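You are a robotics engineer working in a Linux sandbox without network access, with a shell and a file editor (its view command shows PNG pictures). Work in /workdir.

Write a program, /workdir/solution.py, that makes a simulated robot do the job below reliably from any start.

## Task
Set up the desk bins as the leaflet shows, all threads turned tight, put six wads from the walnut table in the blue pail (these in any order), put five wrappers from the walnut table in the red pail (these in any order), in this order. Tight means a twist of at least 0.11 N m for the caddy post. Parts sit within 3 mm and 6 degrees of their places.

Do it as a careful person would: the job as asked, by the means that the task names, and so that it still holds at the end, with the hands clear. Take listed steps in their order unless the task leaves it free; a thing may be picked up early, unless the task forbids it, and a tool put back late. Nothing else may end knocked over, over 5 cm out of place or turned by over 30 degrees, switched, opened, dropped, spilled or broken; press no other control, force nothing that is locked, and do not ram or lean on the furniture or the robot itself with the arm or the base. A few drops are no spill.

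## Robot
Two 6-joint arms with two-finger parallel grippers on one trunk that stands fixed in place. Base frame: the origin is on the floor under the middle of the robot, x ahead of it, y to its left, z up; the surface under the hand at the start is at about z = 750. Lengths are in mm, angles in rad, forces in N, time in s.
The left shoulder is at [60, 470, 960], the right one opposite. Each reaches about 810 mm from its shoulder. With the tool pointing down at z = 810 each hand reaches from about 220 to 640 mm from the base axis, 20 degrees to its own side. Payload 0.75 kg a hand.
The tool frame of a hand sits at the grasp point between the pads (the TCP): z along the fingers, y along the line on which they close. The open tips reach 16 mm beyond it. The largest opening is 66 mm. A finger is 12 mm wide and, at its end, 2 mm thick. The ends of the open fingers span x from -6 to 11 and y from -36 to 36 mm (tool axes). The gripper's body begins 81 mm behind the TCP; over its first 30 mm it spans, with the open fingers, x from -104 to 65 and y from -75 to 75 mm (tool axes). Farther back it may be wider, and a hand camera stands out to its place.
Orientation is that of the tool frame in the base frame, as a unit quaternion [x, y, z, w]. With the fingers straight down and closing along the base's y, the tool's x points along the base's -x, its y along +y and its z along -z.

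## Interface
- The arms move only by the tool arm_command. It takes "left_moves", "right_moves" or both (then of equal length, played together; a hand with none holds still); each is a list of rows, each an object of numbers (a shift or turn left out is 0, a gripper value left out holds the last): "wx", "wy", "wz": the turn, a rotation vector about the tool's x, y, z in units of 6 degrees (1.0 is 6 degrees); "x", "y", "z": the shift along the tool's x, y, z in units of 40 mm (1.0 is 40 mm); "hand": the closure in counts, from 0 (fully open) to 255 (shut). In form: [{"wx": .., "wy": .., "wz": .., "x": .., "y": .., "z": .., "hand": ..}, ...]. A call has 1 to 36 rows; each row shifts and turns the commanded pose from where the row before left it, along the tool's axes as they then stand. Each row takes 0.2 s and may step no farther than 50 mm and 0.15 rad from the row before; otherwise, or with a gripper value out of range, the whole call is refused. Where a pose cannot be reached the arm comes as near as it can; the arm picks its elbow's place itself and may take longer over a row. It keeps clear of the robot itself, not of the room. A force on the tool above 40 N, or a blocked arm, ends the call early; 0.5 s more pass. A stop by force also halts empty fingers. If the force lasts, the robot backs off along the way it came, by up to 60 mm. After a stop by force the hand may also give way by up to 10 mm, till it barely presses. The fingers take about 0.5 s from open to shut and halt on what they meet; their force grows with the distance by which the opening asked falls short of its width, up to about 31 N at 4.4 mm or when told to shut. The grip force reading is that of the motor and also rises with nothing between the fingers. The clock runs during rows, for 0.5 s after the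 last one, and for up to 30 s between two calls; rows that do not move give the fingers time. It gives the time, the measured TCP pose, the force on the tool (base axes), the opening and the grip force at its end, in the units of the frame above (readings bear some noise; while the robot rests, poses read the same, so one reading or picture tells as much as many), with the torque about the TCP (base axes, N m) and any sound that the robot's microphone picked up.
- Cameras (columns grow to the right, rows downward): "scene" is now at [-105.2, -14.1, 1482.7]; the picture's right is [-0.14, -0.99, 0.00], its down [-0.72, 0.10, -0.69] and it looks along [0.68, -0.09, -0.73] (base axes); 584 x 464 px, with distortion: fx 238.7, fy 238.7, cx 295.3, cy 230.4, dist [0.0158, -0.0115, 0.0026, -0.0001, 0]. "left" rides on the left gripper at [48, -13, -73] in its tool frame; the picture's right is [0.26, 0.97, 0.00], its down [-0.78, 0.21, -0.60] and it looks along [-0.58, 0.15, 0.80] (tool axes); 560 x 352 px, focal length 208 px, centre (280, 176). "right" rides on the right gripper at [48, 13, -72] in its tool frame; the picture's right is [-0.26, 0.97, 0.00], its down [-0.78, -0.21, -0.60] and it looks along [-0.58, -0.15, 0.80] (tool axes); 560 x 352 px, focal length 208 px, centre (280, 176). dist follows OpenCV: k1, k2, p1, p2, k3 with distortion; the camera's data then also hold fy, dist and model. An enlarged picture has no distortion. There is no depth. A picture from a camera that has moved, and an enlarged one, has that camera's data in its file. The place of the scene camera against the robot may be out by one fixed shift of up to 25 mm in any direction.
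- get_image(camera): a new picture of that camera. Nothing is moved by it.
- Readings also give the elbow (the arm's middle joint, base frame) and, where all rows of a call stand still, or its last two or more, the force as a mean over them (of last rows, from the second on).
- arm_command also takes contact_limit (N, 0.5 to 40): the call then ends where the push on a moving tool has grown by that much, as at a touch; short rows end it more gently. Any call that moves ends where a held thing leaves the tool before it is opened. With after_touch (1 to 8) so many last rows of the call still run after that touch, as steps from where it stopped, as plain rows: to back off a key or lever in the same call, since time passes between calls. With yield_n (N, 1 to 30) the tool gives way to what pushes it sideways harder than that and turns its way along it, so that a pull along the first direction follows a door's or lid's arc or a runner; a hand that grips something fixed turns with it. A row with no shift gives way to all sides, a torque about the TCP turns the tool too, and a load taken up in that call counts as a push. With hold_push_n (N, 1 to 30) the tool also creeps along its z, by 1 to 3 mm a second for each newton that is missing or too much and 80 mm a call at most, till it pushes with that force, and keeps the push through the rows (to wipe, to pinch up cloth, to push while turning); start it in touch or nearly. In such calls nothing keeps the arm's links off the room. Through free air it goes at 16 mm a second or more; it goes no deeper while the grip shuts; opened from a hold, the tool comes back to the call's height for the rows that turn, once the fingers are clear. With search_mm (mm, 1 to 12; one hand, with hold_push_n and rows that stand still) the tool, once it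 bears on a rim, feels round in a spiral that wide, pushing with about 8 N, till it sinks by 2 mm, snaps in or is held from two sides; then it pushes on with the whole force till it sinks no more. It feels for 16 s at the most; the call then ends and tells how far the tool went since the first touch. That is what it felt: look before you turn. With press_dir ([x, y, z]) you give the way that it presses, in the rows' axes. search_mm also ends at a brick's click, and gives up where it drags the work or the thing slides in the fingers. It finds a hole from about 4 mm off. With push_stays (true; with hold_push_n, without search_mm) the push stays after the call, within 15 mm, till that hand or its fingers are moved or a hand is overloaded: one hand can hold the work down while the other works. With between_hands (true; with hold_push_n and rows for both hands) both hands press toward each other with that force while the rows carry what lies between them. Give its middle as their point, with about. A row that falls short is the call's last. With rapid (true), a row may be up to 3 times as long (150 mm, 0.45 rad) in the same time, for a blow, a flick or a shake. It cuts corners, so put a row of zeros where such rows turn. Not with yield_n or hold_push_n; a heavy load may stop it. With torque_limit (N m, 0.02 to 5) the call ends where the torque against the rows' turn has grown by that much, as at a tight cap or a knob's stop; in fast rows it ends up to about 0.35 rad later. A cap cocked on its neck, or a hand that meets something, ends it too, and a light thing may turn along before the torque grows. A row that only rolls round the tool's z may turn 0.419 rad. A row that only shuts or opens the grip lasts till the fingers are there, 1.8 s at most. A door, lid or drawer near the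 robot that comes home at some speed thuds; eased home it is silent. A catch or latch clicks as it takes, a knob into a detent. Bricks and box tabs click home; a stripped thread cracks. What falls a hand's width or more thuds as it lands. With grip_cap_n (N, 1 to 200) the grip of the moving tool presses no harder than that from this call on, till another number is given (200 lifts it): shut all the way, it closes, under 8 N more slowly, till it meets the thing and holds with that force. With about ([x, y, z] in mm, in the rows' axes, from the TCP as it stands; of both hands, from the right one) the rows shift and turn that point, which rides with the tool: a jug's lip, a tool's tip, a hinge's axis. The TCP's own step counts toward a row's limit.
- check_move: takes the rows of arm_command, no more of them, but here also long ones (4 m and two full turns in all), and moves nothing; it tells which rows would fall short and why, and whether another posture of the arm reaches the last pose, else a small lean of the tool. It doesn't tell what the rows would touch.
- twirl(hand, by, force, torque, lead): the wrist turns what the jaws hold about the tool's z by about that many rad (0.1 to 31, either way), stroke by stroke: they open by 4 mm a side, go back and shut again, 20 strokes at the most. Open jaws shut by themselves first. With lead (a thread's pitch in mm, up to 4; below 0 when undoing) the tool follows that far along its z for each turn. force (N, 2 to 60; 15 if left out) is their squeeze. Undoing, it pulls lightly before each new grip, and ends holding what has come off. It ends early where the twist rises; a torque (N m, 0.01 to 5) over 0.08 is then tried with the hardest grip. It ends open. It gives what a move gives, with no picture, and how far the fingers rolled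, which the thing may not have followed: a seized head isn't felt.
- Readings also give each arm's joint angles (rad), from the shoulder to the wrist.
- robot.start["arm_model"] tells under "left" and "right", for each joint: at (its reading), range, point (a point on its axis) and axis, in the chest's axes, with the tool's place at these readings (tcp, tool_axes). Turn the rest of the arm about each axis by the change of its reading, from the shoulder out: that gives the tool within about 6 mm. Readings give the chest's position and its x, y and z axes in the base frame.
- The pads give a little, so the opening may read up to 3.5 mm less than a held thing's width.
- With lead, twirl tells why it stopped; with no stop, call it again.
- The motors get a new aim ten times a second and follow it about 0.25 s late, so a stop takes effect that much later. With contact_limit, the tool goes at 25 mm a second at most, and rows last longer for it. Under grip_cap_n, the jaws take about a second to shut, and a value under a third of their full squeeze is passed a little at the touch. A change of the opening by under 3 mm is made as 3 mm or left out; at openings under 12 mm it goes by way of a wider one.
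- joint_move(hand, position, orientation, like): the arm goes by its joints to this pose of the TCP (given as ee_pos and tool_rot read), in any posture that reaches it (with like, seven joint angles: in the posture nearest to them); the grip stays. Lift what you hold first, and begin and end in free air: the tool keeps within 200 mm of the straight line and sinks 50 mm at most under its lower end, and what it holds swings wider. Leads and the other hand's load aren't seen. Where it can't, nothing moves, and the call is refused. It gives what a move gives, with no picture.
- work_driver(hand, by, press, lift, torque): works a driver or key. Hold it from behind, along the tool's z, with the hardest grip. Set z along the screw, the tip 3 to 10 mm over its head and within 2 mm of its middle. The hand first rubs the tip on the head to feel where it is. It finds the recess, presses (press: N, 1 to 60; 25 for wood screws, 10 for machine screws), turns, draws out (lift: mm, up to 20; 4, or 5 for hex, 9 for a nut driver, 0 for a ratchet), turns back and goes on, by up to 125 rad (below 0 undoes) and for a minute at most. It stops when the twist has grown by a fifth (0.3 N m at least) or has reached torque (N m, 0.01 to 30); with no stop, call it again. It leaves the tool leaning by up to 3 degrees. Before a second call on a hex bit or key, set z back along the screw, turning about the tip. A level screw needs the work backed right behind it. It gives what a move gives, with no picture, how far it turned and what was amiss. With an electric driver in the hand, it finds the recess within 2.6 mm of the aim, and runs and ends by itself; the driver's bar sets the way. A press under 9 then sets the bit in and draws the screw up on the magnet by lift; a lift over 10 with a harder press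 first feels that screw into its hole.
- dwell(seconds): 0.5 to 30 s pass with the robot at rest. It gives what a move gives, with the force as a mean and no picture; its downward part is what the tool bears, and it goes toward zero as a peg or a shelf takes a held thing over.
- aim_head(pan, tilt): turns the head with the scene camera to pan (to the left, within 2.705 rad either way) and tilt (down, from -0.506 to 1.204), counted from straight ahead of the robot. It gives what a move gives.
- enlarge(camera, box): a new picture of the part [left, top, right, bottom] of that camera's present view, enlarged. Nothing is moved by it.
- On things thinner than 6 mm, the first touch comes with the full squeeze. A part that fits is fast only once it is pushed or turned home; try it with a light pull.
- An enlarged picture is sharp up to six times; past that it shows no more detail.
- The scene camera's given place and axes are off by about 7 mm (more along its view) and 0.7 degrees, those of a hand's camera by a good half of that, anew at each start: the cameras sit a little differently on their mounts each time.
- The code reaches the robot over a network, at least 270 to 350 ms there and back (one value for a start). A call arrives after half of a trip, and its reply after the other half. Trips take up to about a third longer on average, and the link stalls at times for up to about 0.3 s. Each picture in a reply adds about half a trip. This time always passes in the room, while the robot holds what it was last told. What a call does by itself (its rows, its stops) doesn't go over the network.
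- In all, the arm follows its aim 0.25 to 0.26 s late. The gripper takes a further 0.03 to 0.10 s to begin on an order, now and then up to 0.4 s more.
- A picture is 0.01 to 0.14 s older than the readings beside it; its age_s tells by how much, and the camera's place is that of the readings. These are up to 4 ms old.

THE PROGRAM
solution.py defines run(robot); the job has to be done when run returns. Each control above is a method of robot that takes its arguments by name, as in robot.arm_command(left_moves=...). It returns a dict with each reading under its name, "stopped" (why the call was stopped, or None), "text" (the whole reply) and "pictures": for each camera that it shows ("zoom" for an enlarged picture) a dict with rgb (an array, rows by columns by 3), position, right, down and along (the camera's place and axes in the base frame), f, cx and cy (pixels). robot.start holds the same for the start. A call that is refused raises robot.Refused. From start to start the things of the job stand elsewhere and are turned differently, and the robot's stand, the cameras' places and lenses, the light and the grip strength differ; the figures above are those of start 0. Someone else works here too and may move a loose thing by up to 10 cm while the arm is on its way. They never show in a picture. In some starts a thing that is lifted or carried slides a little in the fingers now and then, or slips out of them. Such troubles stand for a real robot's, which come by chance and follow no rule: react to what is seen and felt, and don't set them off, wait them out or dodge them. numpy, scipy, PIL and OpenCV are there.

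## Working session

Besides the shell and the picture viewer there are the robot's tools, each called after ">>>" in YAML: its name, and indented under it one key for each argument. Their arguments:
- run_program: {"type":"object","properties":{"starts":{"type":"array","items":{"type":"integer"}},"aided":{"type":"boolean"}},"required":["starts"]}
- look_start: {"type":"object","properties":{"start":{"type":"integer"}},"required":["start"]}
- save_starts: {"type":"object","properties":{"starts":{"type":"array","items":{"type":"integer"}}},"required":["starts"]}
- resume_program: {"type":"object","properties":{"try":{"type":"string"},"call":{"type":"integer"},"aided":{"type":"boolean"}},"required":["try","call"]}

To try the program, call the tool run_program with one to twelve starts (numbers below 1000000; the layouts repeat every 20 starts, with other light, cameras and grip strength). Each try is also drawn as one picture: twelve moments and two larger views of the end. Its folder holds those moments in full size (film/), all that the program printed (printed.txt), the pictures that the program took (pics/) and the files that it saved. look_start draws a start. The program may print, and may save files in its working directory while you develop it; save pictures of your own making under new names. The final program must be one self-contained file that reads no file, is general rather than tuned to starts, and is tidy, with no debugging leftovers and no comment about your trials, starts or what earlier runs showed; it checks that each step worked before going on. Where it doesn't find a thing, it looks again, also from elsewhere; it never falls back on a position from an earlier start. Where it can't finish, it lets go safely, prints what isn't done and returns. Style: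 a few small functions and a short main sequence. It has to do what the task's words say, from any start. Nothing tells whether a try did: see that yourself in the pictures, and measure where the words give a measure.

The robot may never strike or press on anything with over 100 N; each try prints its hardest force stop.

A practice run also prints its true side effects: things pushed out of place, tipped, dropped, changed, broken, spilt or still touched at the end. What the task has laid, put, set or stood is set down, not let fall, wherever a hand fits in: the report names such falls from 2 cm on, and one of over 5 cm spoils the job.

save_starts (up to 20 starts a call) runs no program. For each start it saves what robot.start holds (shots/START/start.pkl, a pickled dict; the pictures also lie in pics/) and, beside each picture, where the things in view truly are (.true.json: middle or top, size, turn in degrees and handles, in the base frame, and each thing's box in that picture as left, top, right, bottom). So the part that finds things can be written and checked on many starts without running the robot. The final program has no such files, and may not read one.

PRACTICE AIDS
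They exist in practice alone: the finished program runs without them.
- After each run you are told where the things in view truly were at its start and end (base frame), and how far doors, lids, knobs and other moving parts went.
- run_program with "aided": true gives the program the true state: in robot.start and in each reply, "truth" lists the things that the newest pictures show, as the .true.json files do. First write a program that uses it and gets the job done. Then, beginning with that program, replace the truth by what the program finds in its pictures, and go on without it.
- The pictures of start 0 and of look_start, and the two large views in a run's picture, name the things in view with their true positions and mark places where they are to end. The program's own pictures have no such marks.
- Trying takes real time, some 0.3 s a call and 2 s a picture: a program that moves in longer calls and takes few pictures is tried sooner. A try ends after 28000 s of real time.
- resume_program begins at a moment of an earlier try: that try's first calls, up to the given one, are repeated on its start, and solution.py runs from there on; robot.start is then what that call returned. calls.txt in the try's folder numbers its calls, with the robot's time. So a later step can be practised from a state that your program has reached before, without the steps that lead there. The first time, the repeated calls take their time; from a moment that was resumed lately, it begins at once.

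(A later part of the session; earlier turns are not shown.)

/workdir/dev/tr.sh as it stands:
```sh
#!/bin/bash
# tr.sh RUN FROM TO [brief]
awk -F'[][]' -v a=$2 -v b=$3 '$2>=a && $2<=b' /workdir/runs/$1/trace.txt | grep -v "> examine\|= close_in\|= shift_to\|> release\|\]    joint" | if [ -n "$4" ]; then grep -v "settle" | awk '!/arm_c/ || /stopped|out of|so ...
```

```bash
cd /workdir; awk '/> screw_tight/,/STEP snap/' runs/055_start36/trace.txt | sed 's/ \+/ /g; s/arm_c r//' | cut -c1-150 | sed -n '12,62p'; grep -ai "crack\|strip" runs/055_*/trace.txt | head
```

```text
[251]  n=16 p=[351.7 -0.2 857. ] F=[-4.3 -5.9 -1.2] w=35.7 T=-0.02 t=502.9
[252]  n=1 p=[352.7 -0.5 856.8] F=[2. 2.2 2.4] w=20.7 T=-0.01 t=504.1
[253]  n=21 {'torque_limit': 0.06} p=[353. -0.6 855.8] F=[4.4 5.7 1.5] w=20.7 T=0.03 t=509.1
[254]  n=1 p=[353. -0.6 855.7] F=[2.2 4.1 0.1] w=35.7 T=0.0 t=510.2
[255]  n=16 p=[352.2 -0.1 856.7] F=[-1.6 -1.8 -0.5] w=35.7 T=-0.02 t=514.2
[256]  n=1 p=[352.4 -0.4 856.8] F=[-3.8 -7. 0.3] w=20.7 T=0.0 t=515.5
[257]  n=21 {'torque_limit': 0.06} p=[352.5 0.4 856.4] F=[1.2 1.8 0.5] w=20.7 T=-0.14 t=519.2 stopped in row 9 (right hand): the torque grew by the am
[257] > holds_twist right 0.53
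[258]  n=5 p=[352.8 0.5 856. ] F=[ 1.7 3. 14.3] w=20.7 T=-0.08 t=521.2
[259]  n=3 p=[352.8 0.5 856. ] F=[-1. -1.2 12.7] w=20.7 T=0.07 t=522.6
[260]  n=3 p=[352.8 0.5 856. ] F=[-2.7 -4.5 12. ] w=20.7 T=0.1 t=524.0
[261]  n=3 p=[352.9 0.6 856. ] F=[ 2.4 2.8 15.3] w=20.7 T=0.15 t=525.4
[262]  n=3 p=[352.9 0.5 856. ] F=[ 0.3 0.8 14. ] w=20.7 T=0.17 t=526.8
[263]  n=2 p=[352.9 0.5 856. ] F=[ 0.8 1.4 13. ] w=20.7 T=0.2 t=528.0
[264]  n=2 p=[352.9 0.5 856. ] F=[ 1.5 0.4 12.3] w=20.7 T=0.21 t=529.3
[265]  n=2 p=[353. 0.6 856. ] F=[ 2.3 4.2 13.7] w=20.7 T=0.24 t=530.5
[266]  n=2 p=[353. 0.6 855.9] F=[ 3.3 4.9 13.9] w=20.7 T=0.22 t=531.7
[267]  n=2 p=[353. 0.6 855.9] F=[ 2. 3.5 15.7] w=20.7 T=0.21 t=532.9
[268]  n=2 p=[353.2 0.6 855.8] F=[ 2.9 4.5 15.9] w=20.7 T=0.25 t=534.2
[269]  n=3 p=[353.2 0.6 855.7] F=[ 3.5 3.7 13.8] w=20.7 T=0.34 t=535.6
[270]  n=3 p=[353.2 0.6 855.6] F=[ 2.6 2.5 13. ] w=20.7 T=0.36 t=537.0
[271]  n=3 p=[353.2 0.6 855.4] F=[ 3. 3.9 14.6] w=20.7 T=0.42 t=538.4
[272]  n=3 p=[353.4 0.8 855.3] F=[ 3.8 3.6 14.6] w=20.5 T=0.36 t=539.9
[273]  n=3 p=[353.4 0.8 855.2] F=[ 3.2 3. 14. ] w=20.5 T=0.32 t=541.3
[274]  n=3 p=[353.3 0.6 855. ] F=[-1. -2.1 10.9] w=20.5 T=0.31 t=542.7
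[275]  n=3 p=[353.4 0.6 854.8] F=[ 3.2 3.9 14.2] w=20.7 T=0.26 t=544.2
[276]  n=3 p=[353.4 0.4 855. ] F=[ 2.9 4.2 12.4] w=20.7 T=0.3 t=545.6
[277]  n=3 p=[353.3 0.3 854.9] F=[ 3. 3.7 12.9] w=20.7 T=0.29 t=547.1
[278]  n=3 p=[353.3 0.2 854.8] F=[ 3.4 3.2 13. ] w=20.7 T=0.34 t=548.5
[279]  n=3 p=[353.3 0.1 854.7] F=[ 0.2 -1. 10.7] w=20.7 T=0.39 t=549.9
[280]  n=3 p=[353.3 0.1 854.5] F=[ 0.1 -1.3 10.9] w=20.5 T=0.42 t=551.4
[281]  n=3 p=[353.2 0. 854.3] F=[ 0.7 -1.2 11.5] w=20.5 T=0.34 t=552.8
[282]  n=2 p=[353.2 0. 854.1] F=[ 0.1 -1.2 10.4] w=20.5 T=0.28 t=554.0
[283]  n=2 p=[353.2 -0.1 854. ] F=[-1.5 -3. 10. ] w=20.7 T=0.3 t=555.3
[284]  n=2 p=[353.1 -0.1 853.9] F=[-0.3 -2.8 9.4] w=20.7 T=0.34 t=556.5
[285]  n=2 p=[353.1 -0.1 853.8] F=[-0.7 -3.1 9.7] w=20.7 T=0.35 t=557.7
[286]  n=2 p=[353.1 -0.4 853.7] F=[-0.3 -2.1 9.5] w=20.7 T=0.38 t=559.0
[287]  n=2 p=[353.1 -0.4 853.6] F=[-0.8 -2.7 10.2] w=20.7 T=0.41 t=560.2
[288]  n=2 p=[353.1 -0.4 853.4] F=[-0.1 -2.1 9.9] w=20.5 T=0.34 t=561.4
[289]  n=1 p=[353.1 -0.5 853.5] F=[-1.2 -1.5 -0.6] w=20.5 T=-0.11 t=562.4
[289] = holds_twist right 0.53 -> False 0.1s
[290]  n=9 {'torque_limit': 0.06} p=[353. -0.6 853.5] F=[0.5 1.5 0.5] w=20.7 T=-0.15 t=563.5 stopped in row 2 (right hand): the torque grew by the amo
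[290] > holds_twist right 0.53
[291]  n=5 p=[353.1 -0.4 853.4] F=[-0.8 -2.1 11.7] w=20.7 T=-0.13 t=565.4
[292]  n=3 p=[353.1 -0.4 853.4] F=[-2.9 -6. 12.2] w=20.7 T=0.08 t=566.8
[293]  n=3 p=[353.1 -0.4 853.4] F=[ 0.6 -0.6 14.7] w=20.7 T=0.22 t=568.2
[294]  n=3 p=[353. -0.4 853.4] F=[ 0.2 -0.2 14.1] w=20.7 T=0.2 t=569.7
[295]  n=3 p=[353. -0.4 853.4] F=[ 1. 0.5 14.6] w=20.7 T=0.24 t=571.1
[296]  n=3 p=[353. -0.4 853.4] F=[ 1. 0.4 14.7] w=20.7 T=0.28 t=572.5
[297]  n=3 p=[353. -0.4 853.4] F=[ 1.4 0.2 13.7] w=20.7 T=0.25 t=574.0
[298]  n=3 p=[353.1 -0.4 853.3] F=[ 1.5 0.8 14.2] w=20.7 T=0.35 t=575.5
```

```bash
cd /workdir; grep -a "fit caddy\|STEP\|##" runs/055_start37/trace.txt | awk -F'[][]' '$2>120 && $2<600' | sed 's/ \+/ /g' | cut -c1-120; dev/tr.sh 055_start37 455 565 | grep -v "settle\|> push_down\|fit caddy" | sed 's/arm_c //; s/ T=.* t=[0-9.]*//' | cut -c1-130 | head -90
```

```text
[131] fit caddy <[341.5 -2.5 750. ] y-89.1 t0.0> d [ 3.5 -2.5 0. -0. 0. 0.9] share 0.96
[131] STEP calibrate the arms
[133] fit caddy <[340.6 -3.6 750. ] y-89.2 t0.3> d [-0.9 -1.1 0. -0.2 -0.2 -0.1] share 0.83
[135] fit caddy <[340.8 -2.6 751. ] y-89.1 t0.5> d [-0.7 -0. 1. -0.3 -0.4 -0. ] share 0.94
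[137] fit caddy <[340.8 -2.5 750.7] y-89.2 t0.3> d [-0.7 0. 0.7 -0.2 -0.2 -0.1] share 0.94
[139] fit caddy <[341.6 -2.6 750.5] y-89.0 t0.1> d [ 0.1 -0.1 0.5 -0. -0.1 0.1] share 0.90
[141] fit caddy <[341.3 -2.7 749.6] y-89.1 t0.2> d [-0.2 -0.1 -0.4 -0. -0.2 -0. ] share 0.96
[145] fit caddy <[340.8 -1.6 750.3] y-89.2 t0.2> d [-0.8 1. 0.3 -0. -0.2 -0.1] share 0.92
[147] fit caddy <[340.7 -3.1 749.6] y-89.2 t0.5> d [-0.9 -0.5 -0.4 -0.3 0.4 -0.2] share 0.91
[149] fit caddy <[341. -2.4 749.6] y-89.2 t0.1> d [-0.5 0.1 -0.4 -0.1 -0.1 -0.1] share 0.93
[151] fit caddy <[341.5 -1.7 749.6] y-89.2 t0.1> d [-0.1 0.8 -0.4 0. -0.1 -0.1] share 0.89
[153] fit caddy <[340.7 -1.6 749.2] y-89.2 t0.3> d [-0.8 0.9 -0.8 0.3 -0.1 -0.1] share 0.94
[155] STEP screw the post tight
[168] fit caddy <[341.4 -2.4 750. ] y-89.0 t0.0> d [-0.1 0.1 0. 0. 0. 0. ] share 0.92
[446] fit caddy <[341.6 1. 750. ] y-88.9 t0.0> d [ 0.2 3.4 -0. -0. 0. 0.1] share 0.04
[447] fit caddy <[305.7 98.4 750. ] y-77.6 t0.0> d [-0.9 -0. 0. 0. 0. -0. ] share 0.93
[448] STEP snap the knob on
[462] fit caddy <[305.5 98.4 750. ] y-77.6 t0.0> d [-0.2 0. 0. -0. 0. -0.1] share 0.89
[502] ## trouble mount_knob : the knob does not go into its place
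[507] fit caddy <[312.1 105. 750. ] y-80.0 t0.0> d [ 6.6 6.6 0. 0. 0. -2.4] share 0.92
[511] fit caddy <[312. 104.9 750. ] y-80.1 t0.0> d [-0.2 -0.1 0. -0. 0. -0.1] share 0.87
[523] ## trouble mount_knob : the knob does not snap home
[528] fit caddy <[315.9 108.8 750. ] y-81.3 t0.0> d [ 3.9 3.9 0. 0. 0. -1.2] share 0.93
[532] fit caddy <[315.7 108.7 750. ] y-81.3 t0.0> d [-0.2 -0.1 0. -0. 0. -0. ] share 0.92
[543] ## trouble mount_knob : the knob does not snap home
[548] fit caddy <[317.8 111.6 750. ] y-82.0 t0.0> d [ 2.1 2.9 0. 0. 0. -0.6] share 0.94
[551] fit caddy <[317.5 111.6 750. ] y-82.1 t0.0> d [-0.2 -0. 0. -0. 0. -0.1] share 0.90
[571] fit caddy <[317.9 111.6 750. ] y-82.0 t0.0> d [0.3 0. 0. 0. 0. 0.1] share 0.93
[572] STEP put the blue pail in
[586] fit caddy <[317.8 111.5 750. ] y-81.9 t0.0> d [-0. -0.1 0. 0. 0. 0. ] share 0.86
[455] l n=11 p=[440.2 531.2 801.2] F=[-1.3 -0.5 -0.3] w=61.9
[456] l n=5 {'contact_limit': 10} p=[438.4 530.6 771.4] F=[-0.1 0.5 0.9] w=61.9
[457] l n=1 {'grip_cap_n': 200} p=[438.3 530.6 771.1] F=[0. 0.5 3.6] w=35.9
[458] l n=5 p=[438.5 530.4 785.8] F=[ 1.3 0.7 -3. ] w=35.9
[458] > put_in left <[319.4 101.5 906. ] y-107.6 t0.0> 11 6
[459] l n=24 p=[315.4 104.3 949.3] F=[ 1.4 -0.4 2.3] w=34.8
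[460] fit knob <[321.3 104.3 932.2] y-107.2 t0.9> d [ 4.1 1.4 3.8 0.4 0.3 -0. ] share 0.84
[463] l n=1 p=[311. 102.1 938.3] F=[ 0.5 -0.5 1. ] w=34.8
[464] l n=11 p=[311.5 102.1 939.8] F=[-0.4 0.6 -0.9] w=34.8
[465] l n=11 p=[313.1 102.6 938.2] F=[-1.9 1.9 -2.4] w=34.8
[466] l n=11 p=[315.1 102.1 938. ] F=[-0.5 0.9 -0.2] w=34.8
[467] l n=1 p=[315.1 101.6 937.7] F=[-0.2 0.8 0.8] w=34.8
[468] l n=5 p=[313.7 98.9 929. ] F=[ 0.1 -1.2 11.3] w=34.8
[469] l n=2 p=[313.7 99. 928.8] F=[ 0.8 -1.4 17.4] w=34.8
[469] = push_down left <[319.2 101.4 906. ] y-107.6 t0.0> 3 6 -> 6.54 0.0s
[470] l n=7 p=[315.1 102.5 938.1] F=[ 0.3 -0.5 -2.3] w=34.8
[471] l n=3 p=[315.7 101.1 936.5] F=[-2. 4.6 -0.7] w=34.8
[472] l n=5 p=[316.6 100.9 929.1] F=[-0.8 2.2 11. ] w=34.8
[473] l n=2 p=[316.6 101.1 928.9] F=[-0.5 1.3 18.9] w=34.8
[473] = push_down left <[321.2 101.4 906. ] y-107.6 t0.0> 3 6 -> 6.60 0.0s
[474] l n=7 p=[316.9 102.1 938.3] F=[ 1. -0.3 -1.6] w=34.8
[475] l n=2 p=[313.1 101.8 936.4] F=[ 2.7 -5.6 1. ] w=34.6
[476] l n=6 p=[314.3 98.7 934.9] F=[-0.6 1. 15.9] w=34.8
[477] l n=3 p=[314.5 98.5 934.7] F=[ 0.4 -0.3 22.1] w=34.8
[477] = push_down left <[317.2 101.4 906. ] y-107.6 t0.0> 3 6 -> 12.50 0.0s
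[478] l n=7 p=[311.5 102.5 938.6] F=[ 0.5 -1.2 -2.8] w=34.6
[479] l n=2 p=[312.9 104. 937.3] F=[ 2.5 -3.5 0.5] w=34.6
[480] l n=6 p=[316. 99.6 934.2] F=[ 0.5 0. 13.9] w=34.6
[481] l n=3 p=[317. 100.3 934.1] F=[ 1.6 -3.2 21.6] w=34.6
[481] = push_down left <[319.2 103.4 906. ] y-107.6 t0.0> 3 6 -> 11.94 0.0s
[482] l n=6 p=[316.6 104.7 935.6] F=[ 1.4 -1.1 -2.2] w=34.6
[483] l n=3 p=[313.2 100.2 937.6] F=[-2.5 3.8 -0.6] w=34.6
[484] l n=5 p=[314.5 97.1 934. ] F=[-1.7 0. 16.4] w=34.6
[485] l n=3 p=[314.5 97.2 933.9] F=[-2.5 3. 19.6] w=34.6
[485] = push_down left <[319.2 99.4 906. ] y-107.6 t0.0> 3 6 -> 11.69 0.0s
[486] l n=6 p=[313.6 98.3 939.2] F=[-1.6 2.2 -0.6] w=34.6
[487] l n=2 p=[316.5 103.4 935.8] F=[ 2.3 -4.6 0.1] w=34.6
[488] l n=6 p=[318.1 102. 934.1] F=[-1.1 0.7 16. ] w=34.6
[489] l n=3 p=[318.1 102.3 934.1] F=[-0.4 1.5 19. ] w=34.6
[489] = push_down left <[321.7 103.9 906. ] y-107.6 t0.0> 3 6 -> 11.88 0.0s
[490] l n=5 p=[316.3 104.1 938.6] F=[-2.4 3.8 -0.9] w=34.6
[491] l n=2 p=[311.3 98.3 937.6] F=[-0.8 2. 0.3] w=34.6
[492] l n=5 p=[311.6 96.6 934.1] F=[-1.6 1.5 16. ] w=34.6
[493] l n=3 p=[311.6 96.6 934.1] F=[-1.7 0.2 20.7] w=34.6
[493] = push_down left <[316.7 98.9 906. ] y-107.6 t0.0> 3 6 -> 11.90 0.0s
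[494] l n=6 p=[310.7 99.3 937.1] F=[-2. 2.2 -1.2] w=34.6
[495] l n=2 p=[315.7 99.6 937.4] F=[-2.6 3.5 -0.3] w=34.6
[496] l n=5 p=[316.9 98.1 933.8] F=[-1.6 1.7 16.2] w=34.6
[497] l n=3 p=[316.9 98.2 933.9] F=[-2.8 4. 21. ] w=34.6
[497] = push_down left <[321.7 98.9 906. ] y-107.6 t0.0> 3 6 -> 11.66 0.0s
[498] l n=5 p=[315.4 99.6 938.5] F=[-2.6 3.1 -0.8] w=34.6
[499] l n=3 p=[311.5 104.7 936.1] F=[ 2. -4.5 -0.3] w=34.6
[500] l n=6 p=[311.2 101.6 934.7] F=[-1.3 0.1 17.7] w=34.6
[501] l n=3 p=[311.2 101.5 934.6] F=[-1.2 1.2 22.4] w=34.6
[501] = push_down left <[316.7 103.9 906. ] y-107.6 t0.0> 3 6 -> 12.41 0.0s
[502] l n=5 p=[310.5 103.6 937.6] F=[-2.7 4. -0.9] w=34.6
[502] ! put_in the knob does not go into its place
[502] ## trouble mount_knob : the knob does not go into its place
[502] checkpoint trouble 502
[502] > recover
[503] l n=1 p=[310.6 103.5 937.7] F=[-1.7 2.7 -1. ] w=34.6
[507] > pick_for knob . left a(12, 4, 4)
[507] > put_in left <[325.9 107.5 906. ] y-110.0 t0.0> 11 6
[508] l n=3 p=[318. 107.4 948. ] F=[ 1.1 -0.4 1. ] w=34.6
[509] fit knob <[323.8 107.1 931.8] y-109.9 t0.7> d [ 0.7 -0.1 0.2 0.3 0.2 -0. ] share 0.95
[512] l n=1 p=[318.4 106.6 940.6] F=[-0.7 -0.6 1.6] w=34.6
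[513] l n=11 p=[319.5 107.1 939.2] F=[-1.3 1. -1.6] w=34.6
[514] l n=11 p=[321.2 106.4 939.2] F=[ 1.4 -0.7 -0.3] w=34.6
[515] l n=2 p=[320.9 107.1 936.8] F=[ 1.1 -1.7 4.1] w=34.6
[516] l n=4 p=[320. 104.9 928.3] F=[-0.7 1.1 13. ] w=34.6
[517] l n=2 p=[320.1 105. 928.1] F=[-1. 0.7 15.5] w=34.6
[517] = push_down left <[325.7 107.3 906. ] y-110.1 t0.0> 3 6 -> 6.26 0.0s
[517] = put_in left <[325.9 107.5 906. ] y-110.0 t0.0> 11 6 -> <[325.7 107.3 906. ] y-110.1 t0.0> 0.2s
[517] > snap_home left <[323.1 106.7 923.8] y-20.2 t1.0>
[518] l n=3 p=[320.3 105.1 927.8] F=[-1.5 1.2 26.8] w=34.6
[519] l n=2 p=[320.5 105.5 927.5] F=[ 0.3 -0.3 30. ] w=34.6
[520] l n=2 p=[320.4 105.6 927.3] F=[-1. 0.3 33.1] w=34.6
[521] l n=2 p=[320. 105.4 927. ] F=[0.1 0.6 2.9] w=34.6 stopped in row 2 (left hand): the force on the tool passed its limit at 40
[522] l n=1 p=[320. 105.3 927.1] F=[-0.5 2.3 -0.1] w=34.6
[522] = snap_home left <[323.1 106.7 923.8] y-20.2 t1.0> -> False 0.0s
[523] l n=5 p=[322. 108.8 944.3] F=[ 1.4 0.7 -2.1] w=34.6
[523] ## trouble mount_knob : the knob does not snap home
[523] checkpoint trouble 523
[523] > recover
[524] l n=1 p=[322.1 108.7 944.7] F=[ 1.1 -1.2 -2.3] w=34.6
[528] > pick_for knob . left a(12, 4, 4)
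[528] > put_in left <[329.7 110.9 906. ] y-111.3 t0.0> 11 6
[529] l n=3 p=[323.3 111.6 946.7] F=[0.4 0. 0.1] w=34.6
[530] fit knob <[329.6 111.2 930.4] y-111.2 t0.7> d [ 1.1 -0.7 -0.4 0.4 0. 0. ] share 0.94
[533] l n=1 p=[323.6 110.3 940.1] F=[ 1.1 -2.2 0.7] w=34.6
```

```bash
cd /workdir; grep -a "arm_c" runs/055_start37/trace.txt | awk -F'[][]' '$2>170 && $2<448 && ($2%12==0 || $2>432)' | sed 's/ \+/ /g; s/arm_c //' | cut -c1-150; dev/tr.sh 055_start37 541 565 | grep -v "settle\|> push_down\|fit caddy" | sed 's/arm_c //; s/ T=.* t=[0-9.]*//' | cut -c1-130 | tail -16
```

```text
[180] r n=1 p=[348.4 -0.4 864. ] F=[-1. -4. 0.9] w=20.8 T=0.05 t=360.0
[192] r n=2 p=[348.1 -3.2 862.4] F=[ 2. 2.1 14.8] w=20.5 T=0.1 t=394.3
[204] r n=3 p=[346.9 -2.5 861.8] F=[-0.6 -1.7 12.8] w=20.8 T=0.34 t=410.0
[216] r n=2 p=[343.3 -3.3 860.9] F=[-4.4 -6.2 12.9] w=19.2 T=0.3 t=426.0
[228] r n=3 p=[337.7 -1.4 860.9] F=[-4.9 -6.7 13.2] w=15.3 T=0.17 t=442.6
[240] r n=3 p=[333.6 4.8 860.5] F=[-3. 1.1 10.6] w=13.0 T=0.37 t=459.5
[252] r n=3 p=[332.3 7. 860.2] F=[ 3.6 12.4 9.9] w=10.4 T=0.47 t=476.5
[264] r n=3 p=[329.9 3.4 845.8] F=[-3.1 -4.9 0.2] w=0.0 T=0.03 t=495.1
[276] r n=3 p=[329.9 3.3 843.4] F=[-2.1 -2.1 1. ] w=0.0 T=0.0 t=512.0
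[288] r n=3 p=[329.4 2.7 841.4] F=[ 0.1 0.3 -0.2] w=0.0 T=0.01 t=529.1
[300] r n=3 p=[325.4 -2.8 829.9] F=[-2.1 -3.3 9.6] w=0.0 T=0.42 t=546.3
[312] r n=2 p=[327.4 0.5 836.9] F=[-4.4 -6.7 12.2] w=0.0 T=0.35 t=562.6
[324] r n=8 {'torque_limit': 0.06} p=[307.1 13. 838.7] F=[-1.3 0.3 -0.3] w=0.0 T=0.09 t=578.8 stopped in row 3 (right hand): the torque grew by the am
[336] r n=3 p=[290.6 19. 830.4] F=[-5.5 3.7 4.5] w=0.0 T=0.34 t=596.1
[348] r n=2 p=[291. 19.9 828.5] F=[-1.8 8.8 4.2] w=0.0 T=0.41 t=613.0
[360] r n=1 p=[297.3 16. 832.2] F=[-3.3 -4.2 0.1] w=0.0 T=0.02 t=631.1
[372] r n=3 p=[295.1 9.5 817.8] F=[-0.3 -2.7 0.5] w=0.0 T=0.01 t=648.5
[384] r n=3 p=[293.9 9. 816.3] F=[-3. -3.8 0.1] w=0.0 T=0.04 t=665.7
[396] r n=3 p=[285.1 5.6 804.5] F=[-1.2 -3. 0.7] w=0.0 T=-0.01 t=682.5
[408] r n=3 p=[284.4 5.3 801.9] F=[-0.9 -1.9 1.2] w=0.0 T=0.0 t=699.6
[420] r n=3 p=[276.3 8.9 800.5] F=[-3.8 -1.9 2.2] w=0.0 T=0.33 t=716.7
[432] r n=3 p=[255.5 13.7 788. ] F=[-0.1 3.2 4.1] w=0.0 T=0.59 t=732.0
[433] r n=3 p=[250.7 15.7 788. ] F=[-3.1 1.4 3.4] w=0.0 T=0.38 t=733.4
[434] r n=3 p=[250. 15.7 787.7] F=[-1.6 3.6 5.8] w=0.0 T=0.49 t=734.8
[435] r n=3 p=[250.2 16.8 788.1] F=[-2.6 2.5 3.1] w=0.0 T=0.73 t=736.2
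[436] r n=3 p=[245.9 17.8 789. ] F=[-5.7 -4.1 2.3] w=0.0 T=0.54 t=737.6
[437] r n=1 p=[245.8 18.7 788.9] F=[-0.2 1.2 0. ] w=0.0 T=-0.03 t=738.6
[438] r n=1 p=[245.8 18.7 788.9] F=[-0.9 -3. 0. ] w=0.0 T=0.01 t=739.6
[439] r n=1 p=[245.7 18.9 789. ] F=[-1.1 -2.1 0.7] w=46.5 T=-0.06 t=740.9
[440] r n=4 p=[248.2 23.4 828. ] F=[ 0.3 0.8 -2.3] w=46.5 T=0.04 t=742.4
[441] r n=19 p=[ 286. -516.6 1079.4] F=[ 2.9 -0.6 1.7] w=46.5 T=-0.02 t=747.1
[554] l n=2 p=[326.3 113.6 935.9] F=[-2.5 3.2 0.5] w=34.6
[555] l n=5 p=[325.9 111.8 926.8] F=[-1. -0.2 7.3] w=34.6
[556] l n=2 p=[325.9 111.9 926.7] F=[ 0. -1.6 9.1] w=34.6
[556] = push_down left <[331.4 113.5 906. ] y-112.1 t0.0> 3 6 -> 5.43 0.0s
[556] = put_in left <[331.6 113.6 906. ] y-112.0 t0.0> 11 6 -> <[331.4 113.5 906. ] y-112.1 t0.0> 0.2s
[556] > snap_home left <[329. 113.2 923.3] y-22.2 t1.7>
[557] l n=4 p=[325.8 112.3 926.2] F=[-2.2 0.9 21.5] w=34.6
[558] l n=2 p=[326. 112.2 926. ] F=[-3. 2.2 26.7] w=34.6
[559] l n=2 p=[326.1 112.2 925.8] F=[-1. 0.3 37.2] w=34.6
[560] l n=2 p=[326.3 112.5 925.5] F=[-2.9 0.1 37.2] w=34.6
[561] l n=2 p=[326.8 114.8 919.7] F=[-1.2 0. 36.7] w=34.6 heard: snap
[562] l n=3 p=[327. 114.9 919. ] F=[ 1. -0.7 -0.4] w=34.3
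[562] = snap_home left <[329. 113.2 923.3] y-22.2 t1.7> -> True 0.0s
[563] l n=1 p=[326.9 114.9 919.1] F=[-0.6 -1.4 -0.8] w=34.3
[564] l n=1 p=[326.9 114.9 919.1] F=[-0.2 0.3 -0.1] w=62.4
[565] l n=4 p=[327. 116.2 962.7] F=[-1.1 -1.6 -3.3] w=62.4
```

```bash
cd /workdir; for r in runs/049* runs/05[0125]*; do awk -v r=${r#runs/} '/STEP/{st=$3" "$4" "$5} /> snap_home/{on=1;printf "%s %s: ",r,st;next} /= snap_home/{on=0;print $(NF-1)} on&&/arm_c/{match($0,/p=\[[^]]*\]/);split(substr($0,RSTART+3,RLENGTH-4),p," ");match($0,/F=\[[^]]*\]/);split(substr($0,RSTART+3,RLENGTH-4),f," ");printf "%s/%s%s ",p[3],f[3],($0~/snap/?"*":($0~/stopped/?"!":""))}' $r/trace.txt; done | sed 's/_start/_/; s/snap the //'
```

```text
049_32 knob: 931./13.8 930./20.8* 930.3/6.7 True
049_32 yellow: 863.3/15.8 863.1/14.9 862.4/21. 862.1/22.1 861.1/25.* 861.6/1.4 True
049_33 knob: 925.9/4.8 925.7/14.3 925.6/16.6 925.1/22.7* 924.7/-2.7 True
049_33 yellow: 861./10.5 860.6/12.8 860.2/18.3 858.6/25.4* 858.4/2.8 True
049_33 green: 860.6/12. 859.7/16. 859.3/18.9 858.9/20.8 857.9/23.7* 858.3/2.1 True
049_34 knob: 928./9.5 926.7/17.2* 927./-4.1 True
049_35 knob: 928.6/20.5* 928.7/-3. True
050_34 yellow: 860.8/14.4 860.6/14. 860.2/16.5 858.8/23.2* 859.2/2.6 True
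050_34 green: 861.6/9.4 860.4/15.8 860.3/16.3 859.9/21.3 859.2/22.8* 860./-1.7 True
052_37 knob: 938.7/22.1 937.4/27.3 924.5/25.3 924.5/18.3 924.3/27. 924.3/-1.3 False
052_37 knob: 930.7/1.2 927./1.5 926.9/10.5 926.8/16.4 926.3/21.7 926.2/5.2 False
052_37 knob: 925./3.8 924.8/3.3 924.5/11.3 924.6/14.3 924.4/20.8 924.7/1.1 False
052_37 knob: 932.4/-0.2 923.2/-0.7 917.9/-1.7 915.8/7.3 915.8/8.8 915.8/2.4 False
052_38 knob: 932.8/9.3 932.6/14.3 931.4/22.6* 931.4/-1.6 True
055_36 knob: 925.8/18.3* 925.7/-2.1 True
055_36 yellow: 861.3/16. 861.1/16.5 860.1/19.* 860.1/2.8 True
055_36 green: 863.8/15.1 863.7/15.2 862./20.7* 862.4/3. True
055_37 knob: 927.8/26.8 927.5/30. 927.3/33.1 927./2.9! 927.1/-0.1 False
055_37 knob: 927.2/23.7 927./29.3 926.6/37.7 926.4/38. 926./0.8! 926.1/0.8 False
055_37 knob: 926.2/21.5 926./26.7 925.8/37.2 925.5/37.2 919.7/36.7* 919./-0.4 True
055_38 knob: 930.9/17.7* 931./0.8 True
055_38 yellow: 863.5/10.6 863./15.2 860.9/22.* 861.4/0.4 True
055_38 green: 865.9/15.3 865.8/14.5 865.4/19.5 864.2/23.7* 864.4/1.3 True
055_39 knob: 932.6/18.1 931.5/20.3* 932./-4.4 True
055_39 yellow: 863.2/14.7 863.1/11.1 862.5/18.5 860.9/22.1* 861.6/0.2 True
055_39 green: 862.2/15.9 862.1/17.6 861.7/21.6 860.2/25.4* 860./2.3 True
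```

```bash
cd /workdir && ls && wc -l src/* && cat src/10_geometry.py src/20_shapes.py
```

```text
dev
pics
runs
shots
solution.py
src
start0
trace.txt
  103 src/10_geometry.py
  130 src/20_shapes.py
  299 src/30_vision.py
  259 src/40_arm.py
  127 src/50_bench.py
  162 src/60_routes.py
  309 src/70_handling.py
   83 src/75_caddy.py
  247 src/80_steps.py
   82 src/85_litter.py
   56 src/90_main.py
 1857 total
"""Assembles the desk bins after their leaflet, then sorts the litter into them.

Lengths are in mm and angles in rad. Poses are 4x4 matrices in the base frame, with the table at
z = TABLE. The scene camera and both arms are first calibrated on the caddy, whose shape is known.
"""
import contextlib
import itertools
from dataclasses import dataclass, replace

import cv2
import numpy as np
from scipy.optimize import least_squares
from scipy.spatial.transform import Rotation

TABLE = 750.0
DEG = np.pi / 180
X, Y, Z = 0, 1, 2
inverse = np.linalg.inv


class Trouble(Exception):
    """A step has not worked."""


# ---------------------------------------------------------------- geometry

def unit(vectors):
    return vectors / (np.linalg.norm(vectors, axis=-1, keepdims=True) + 1e-12)


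def wrap(angle):
    return (angle + np.pi) % (2 * np.pi) - np.pi


def slide(x=0.0, y=0.0, z=0.0):
    """A shift; arrays give a stack of poses."""
    shift = np.stack(np.broadcast_arrays(x, y, z), -1)
    pose = np.tile(np.eye(4), shift.shape[:-1] + (1, 1))
    pose[..., :3, 3] = shift
    return pose


def spin(axis, angle):
    """A turn about X, Y or Z; an array gives a stack of poses."""
    i, j = (axis + 1) % 3, (axis + 2) % 3
    pose = np.tile(np.eye(4), np.shape(angle) + (1, 1))
    pose[..., i, i] = pose[..., j, j] = np.cos(angle)
    pose[..., j, i] = np.sin(angle)
    pose[..., i, j] = -np.sin(angle)
    return pose


def frame(origin, axes):
    pose = slide(*origin)
    pose[:3, :3] = Rotation.from_matrix(axes).as_matrix()
    return pose


def nudged(pose, change):
    """The pose shifted by change[:3] and turned about its origin by the rotation vector change[3:]."""
    return frame(pose[:3, 3] + change[:3], Rotation.from_rotvec(change[3:]).as_matrix() @ pose[:3, :3])


def change_between(start, end):
    turn = Rotation.from_matrix(end[..., :3, :3] @ np.swapaxes(start[..., :3, :3], -1, -2))
    return np.concatenate([end[..., :3, 3] - start[..., :3, 3], turn.as_rotvec()], -1)


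def apply(pose, points):
    return np.asarray(points, float) @ np.swapaxes(pose[..., :3, :3], -1, -2) + (
        pose[:3, 3] if pose.ndim == 2 else pose[..., None, :3, 3])


def on_table(x, y, yaw=0.0, lift=0.0):
    return slide(x, y, TABLE + lift) @ spin(Z, yaw)


def yaw_of(pose):
    return np.arctan2(pose[1, 0], pose[0, 0])


def tilt_of(pose):
    return np.arccos(np.clip(pose[2, 2], -1, 1))


def distance(a, b):
    return np.linalg.norm(a[..., :2, 3] - b[..., :2, 3], axis=-1)


def circle(radius, z, x=0.0, y=0.0, count=72):
    angle = np.linspace(0, 2 * np.pi, count, endpoint=False)
    return np.stack([x + radius * np.cos(angle), y + radius * np.sin(angle), np.full(count, z)], 1)


def lathe(*profile, x=0.0, y=0.0):
    return np.vstack([circle(radius, z, x, y) for radius, z in profile])


def block(*axes):
    """All points that take one value from each axis."""
    return np.array(list(itertools.product(*axes)), float)


# ---------------------------------------------------------------- the parts of the kit

@dataclass(eq=False)
class Piece:
    """A convex piece of one colour, given by its corners.

    A flat piece with a window shows within that window, where no later piece hides it.
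    The colour 'lit' stands for a grey top that is lighter than the wall below its edge;
    a 'cover' hides what is behind it, but its own outline is not relied on.
    """
    colour: str
    corners: np.ndarray
    window: np.ndarray = None
    hole: bool = False

    def moved(self, pose):
        return replace(self, corners=apply(pose, self.corners), window=None if self.window is None else apply(pose, self.window))

    def above(self, level):
        return np.maximum(self.corners, [-np.inf, -np.inf, level])


@dataclass(eq=False)
class Part:
    """Its frame lies in the middle of its foot, with z up and -y to its front.

    Tubes (x, y, middle radius, half thickness, bottom, top) are the room that a hand has to leave it.
    The lowest mm of it, up to sunk, may be hidden by what it stands in.
    """
    name: str
    pieces: list
    tubes: list
    radius: float
    height: float
    sunk: float = 0.0
    yaws: tuple = (0.0,)

    @property
    def colour(self):
        return self.pieces[0].colour

    @property
    def corners(self):
        return np.vstack([piece.corners for piece in self.pieces])

    @property
    def round(self):
        return all(x == y == 0 for x, y, *_ in self.tubes)


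WELL_X, WELL_Y, WELL_TOP, SLOT_Y, SLOT_TOP, PLATE = 80.0, 14.0, 30.0, -60.2, 21.7, 8.0


def with_lit_top(corners):
    return [Piece('grey', corners), Piece('lit', corners[corners[:, 2] == corners[:, 2].max()], window=corners)]


def caddy_pieces():
    pieces = with_lit_top(np.vstack([lathe((14.8, 0), (14.8, PLATE), x=x, y=y) for x in (-135, 135) for y in (-58.8, 58.8)]))
    for x in (-WELL_X, WELL_X):
        pieces += with_lit_top(block((x - 40, x + 40), (SLOT_Y - 7.5, SLOT_Y + 7.5), (PLATE, SLOT_TOP)))
    for colour, x in (('blue', -WELL_X), ('red', WELL_X)):
        pieces += with_lit_top(lathe((56.8, PLATE), (56.8, WELL_TOP), x=x, y=WELL_Y))
        pieces.append(Piece(colour, circle(30, PLATE + 0.4, x, WELL_Y), window=circle(51, WELL_TOP, x, WELL_Y)))
    return pieces


def caddy_tubes():
    tubes = [(x, y, 0, 42, 0, PLATE) for x in (-112, -56, 0, 56, 112) for y in (-36, 36)] + [(0, WELL_Y, 0, 5, 0, 30)]
    for x in (-WELL_X, WELL_X):
        tubes += [(x, WELL_Y, 54.5, 2.5, 0, 30)] + [(x + along, SLOT_Y, 0, 8, 0, 22) for along in (-33, -16, 0, 16, 33)]
    return tubes


def pail(colour):
    tubes = [(0, 0, 50.5, 2, 0, 45), (0, 0, 53.5, 2, 45, 85), (0, 0, 56.2, 1.8, 85, 120)]
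    return Part(f'{colour} pail', [Piece(colour, lathe((46, 0), (49, 2.7), (58, 120)))], tubes, 58, 120)


def ring(colour):
    pieces = [Piece(colour, lathe((62.8, 0), (62.8, 10.3), (61, 15.5))),
              Piece(colour, circle(52.4, 15), window=circle(58, 0), hole=True)]
    return Part(f'{colour} ring', pieces, [(0, 0, 57.7, 5.3, 0, 16)], 63, 16)


def sign(colour):
    return Part(f'{colour} sign', [Piece(colour, block((-34.8, 34.8), (-2, 2), (0, 41.8)))],
                [(x, 0, 0, 2, 0, 42) for x in np.linspace(-33, 33, 9)], 35, 42, 22, tuple(np.arange(-180, 0, 10) * DEG))


def scrap(name):
    """A piece of litter; its x is its long way."""
    length, width, height = (45, 36, 26) if name == 'wad' else (66, 40, 20)
    tubes = [(x * (length - width) / 2, 0, 0, width / 2, 0, height) for x in (-1, 1)]
    corners = block((-length / 2, length / 2), (-width / 2, width / 2), (0, height))
    return Part(name, [Piece('any', corners)], tubes, length / 2 + 3, height)


CADDY = Part('caddy', caddy_pieces(), caddy_tubes(), 165, 30, PLATE - 0.5)
POST = Part('post', [Piece('grey', lathe((11.2, 0), (11.2, 139))), Piece('grey', lathe((6, 139), (6, 151)))],
            [(0, 0, 0, 11.5, 0, 152)], 12, 152, 50)
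KNOB = Part('knob', [Piece('orange', lathe((20, 18), (20, 27), (19, 29.3), (14, 32), (4, 34))),
                     Piece('orange', lathe((14, 0), (14, 18)))], [(0, 0, 0, 14, 0, 18), (0, 0, 0, 20, 18, 34)], 20, 34)
BLUE_PAIL, RED_PAIL = pail('blue'), pail('red')
YELLOW_RING, GREEN_RING = ring('yellow'), ring('green')
RING_OF = {BLUE_PAIL: YELLOW_RING, RED_PAIL: GREEN_RING}
BLUE_SIGN, RED_SIGN = SIGNS = sign('blue'), sign('red')
RACK = Part('rack', [Piece('any', block((-52, 52), (-52, 58), (0, 29)))],
            [(x, y, 0, 30, 0, 29) for x in (-24, 24) for y in (-24, 28)], 75, 29)
RACK_FLOOR = 8.0
OWL = ((-5, 52, 13, 11, 1), (-13.3, 74.5, 9, 9.5, 1), (0.8, 74.5, 9, 9.5, 1),  # belly and eyes: degrees from the pail's front,
       (-13, 75, 4, 4.5, 0.4), (0.2, 75, 4, 4.5, 0.4))  # height, half width, half height, paleness
SEATS = {POST: slide(0, WELL_Y, 16), KNOB: slide(0, WELL_Y, 156),
         BLUE_PAIL: slide(-WELL_X, WELL_Y, PLATE), RED_PAIL: slide(WELL_X, WELL_Y, PLATE),
         YELLOW_RING: slide(-WELL_X, WELL_Y, 116), GREEN_RING: slide(WELL_X, WELL_Y, 116),
         BLUE_SIGN: slide(-WELL_X, SLOT_Y, PLATE), RED_SIGN: slide(WELL_X, SLOT_Y, PLATE)}


def hidden_foot(part):
    """How much of a part's foot may be hidden when it is in its seat."""
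    return max(WELL_TOP - SEATS[part][2, 3], 0)


def assembly(mounted):
    """The caddy and the parts on it as one shape; those that have play in their seats only cover it."""
    pieces = [Piece(piece.colour if part in (POST, KNOB) else 'cover', apply(SEATS[part], piece.corners))
              for part in SEATS if part in mounted for piece in part.pieces if not piece.hole]
    return replace(CADDY, pieces=CADDY.pieces + pieces)
```

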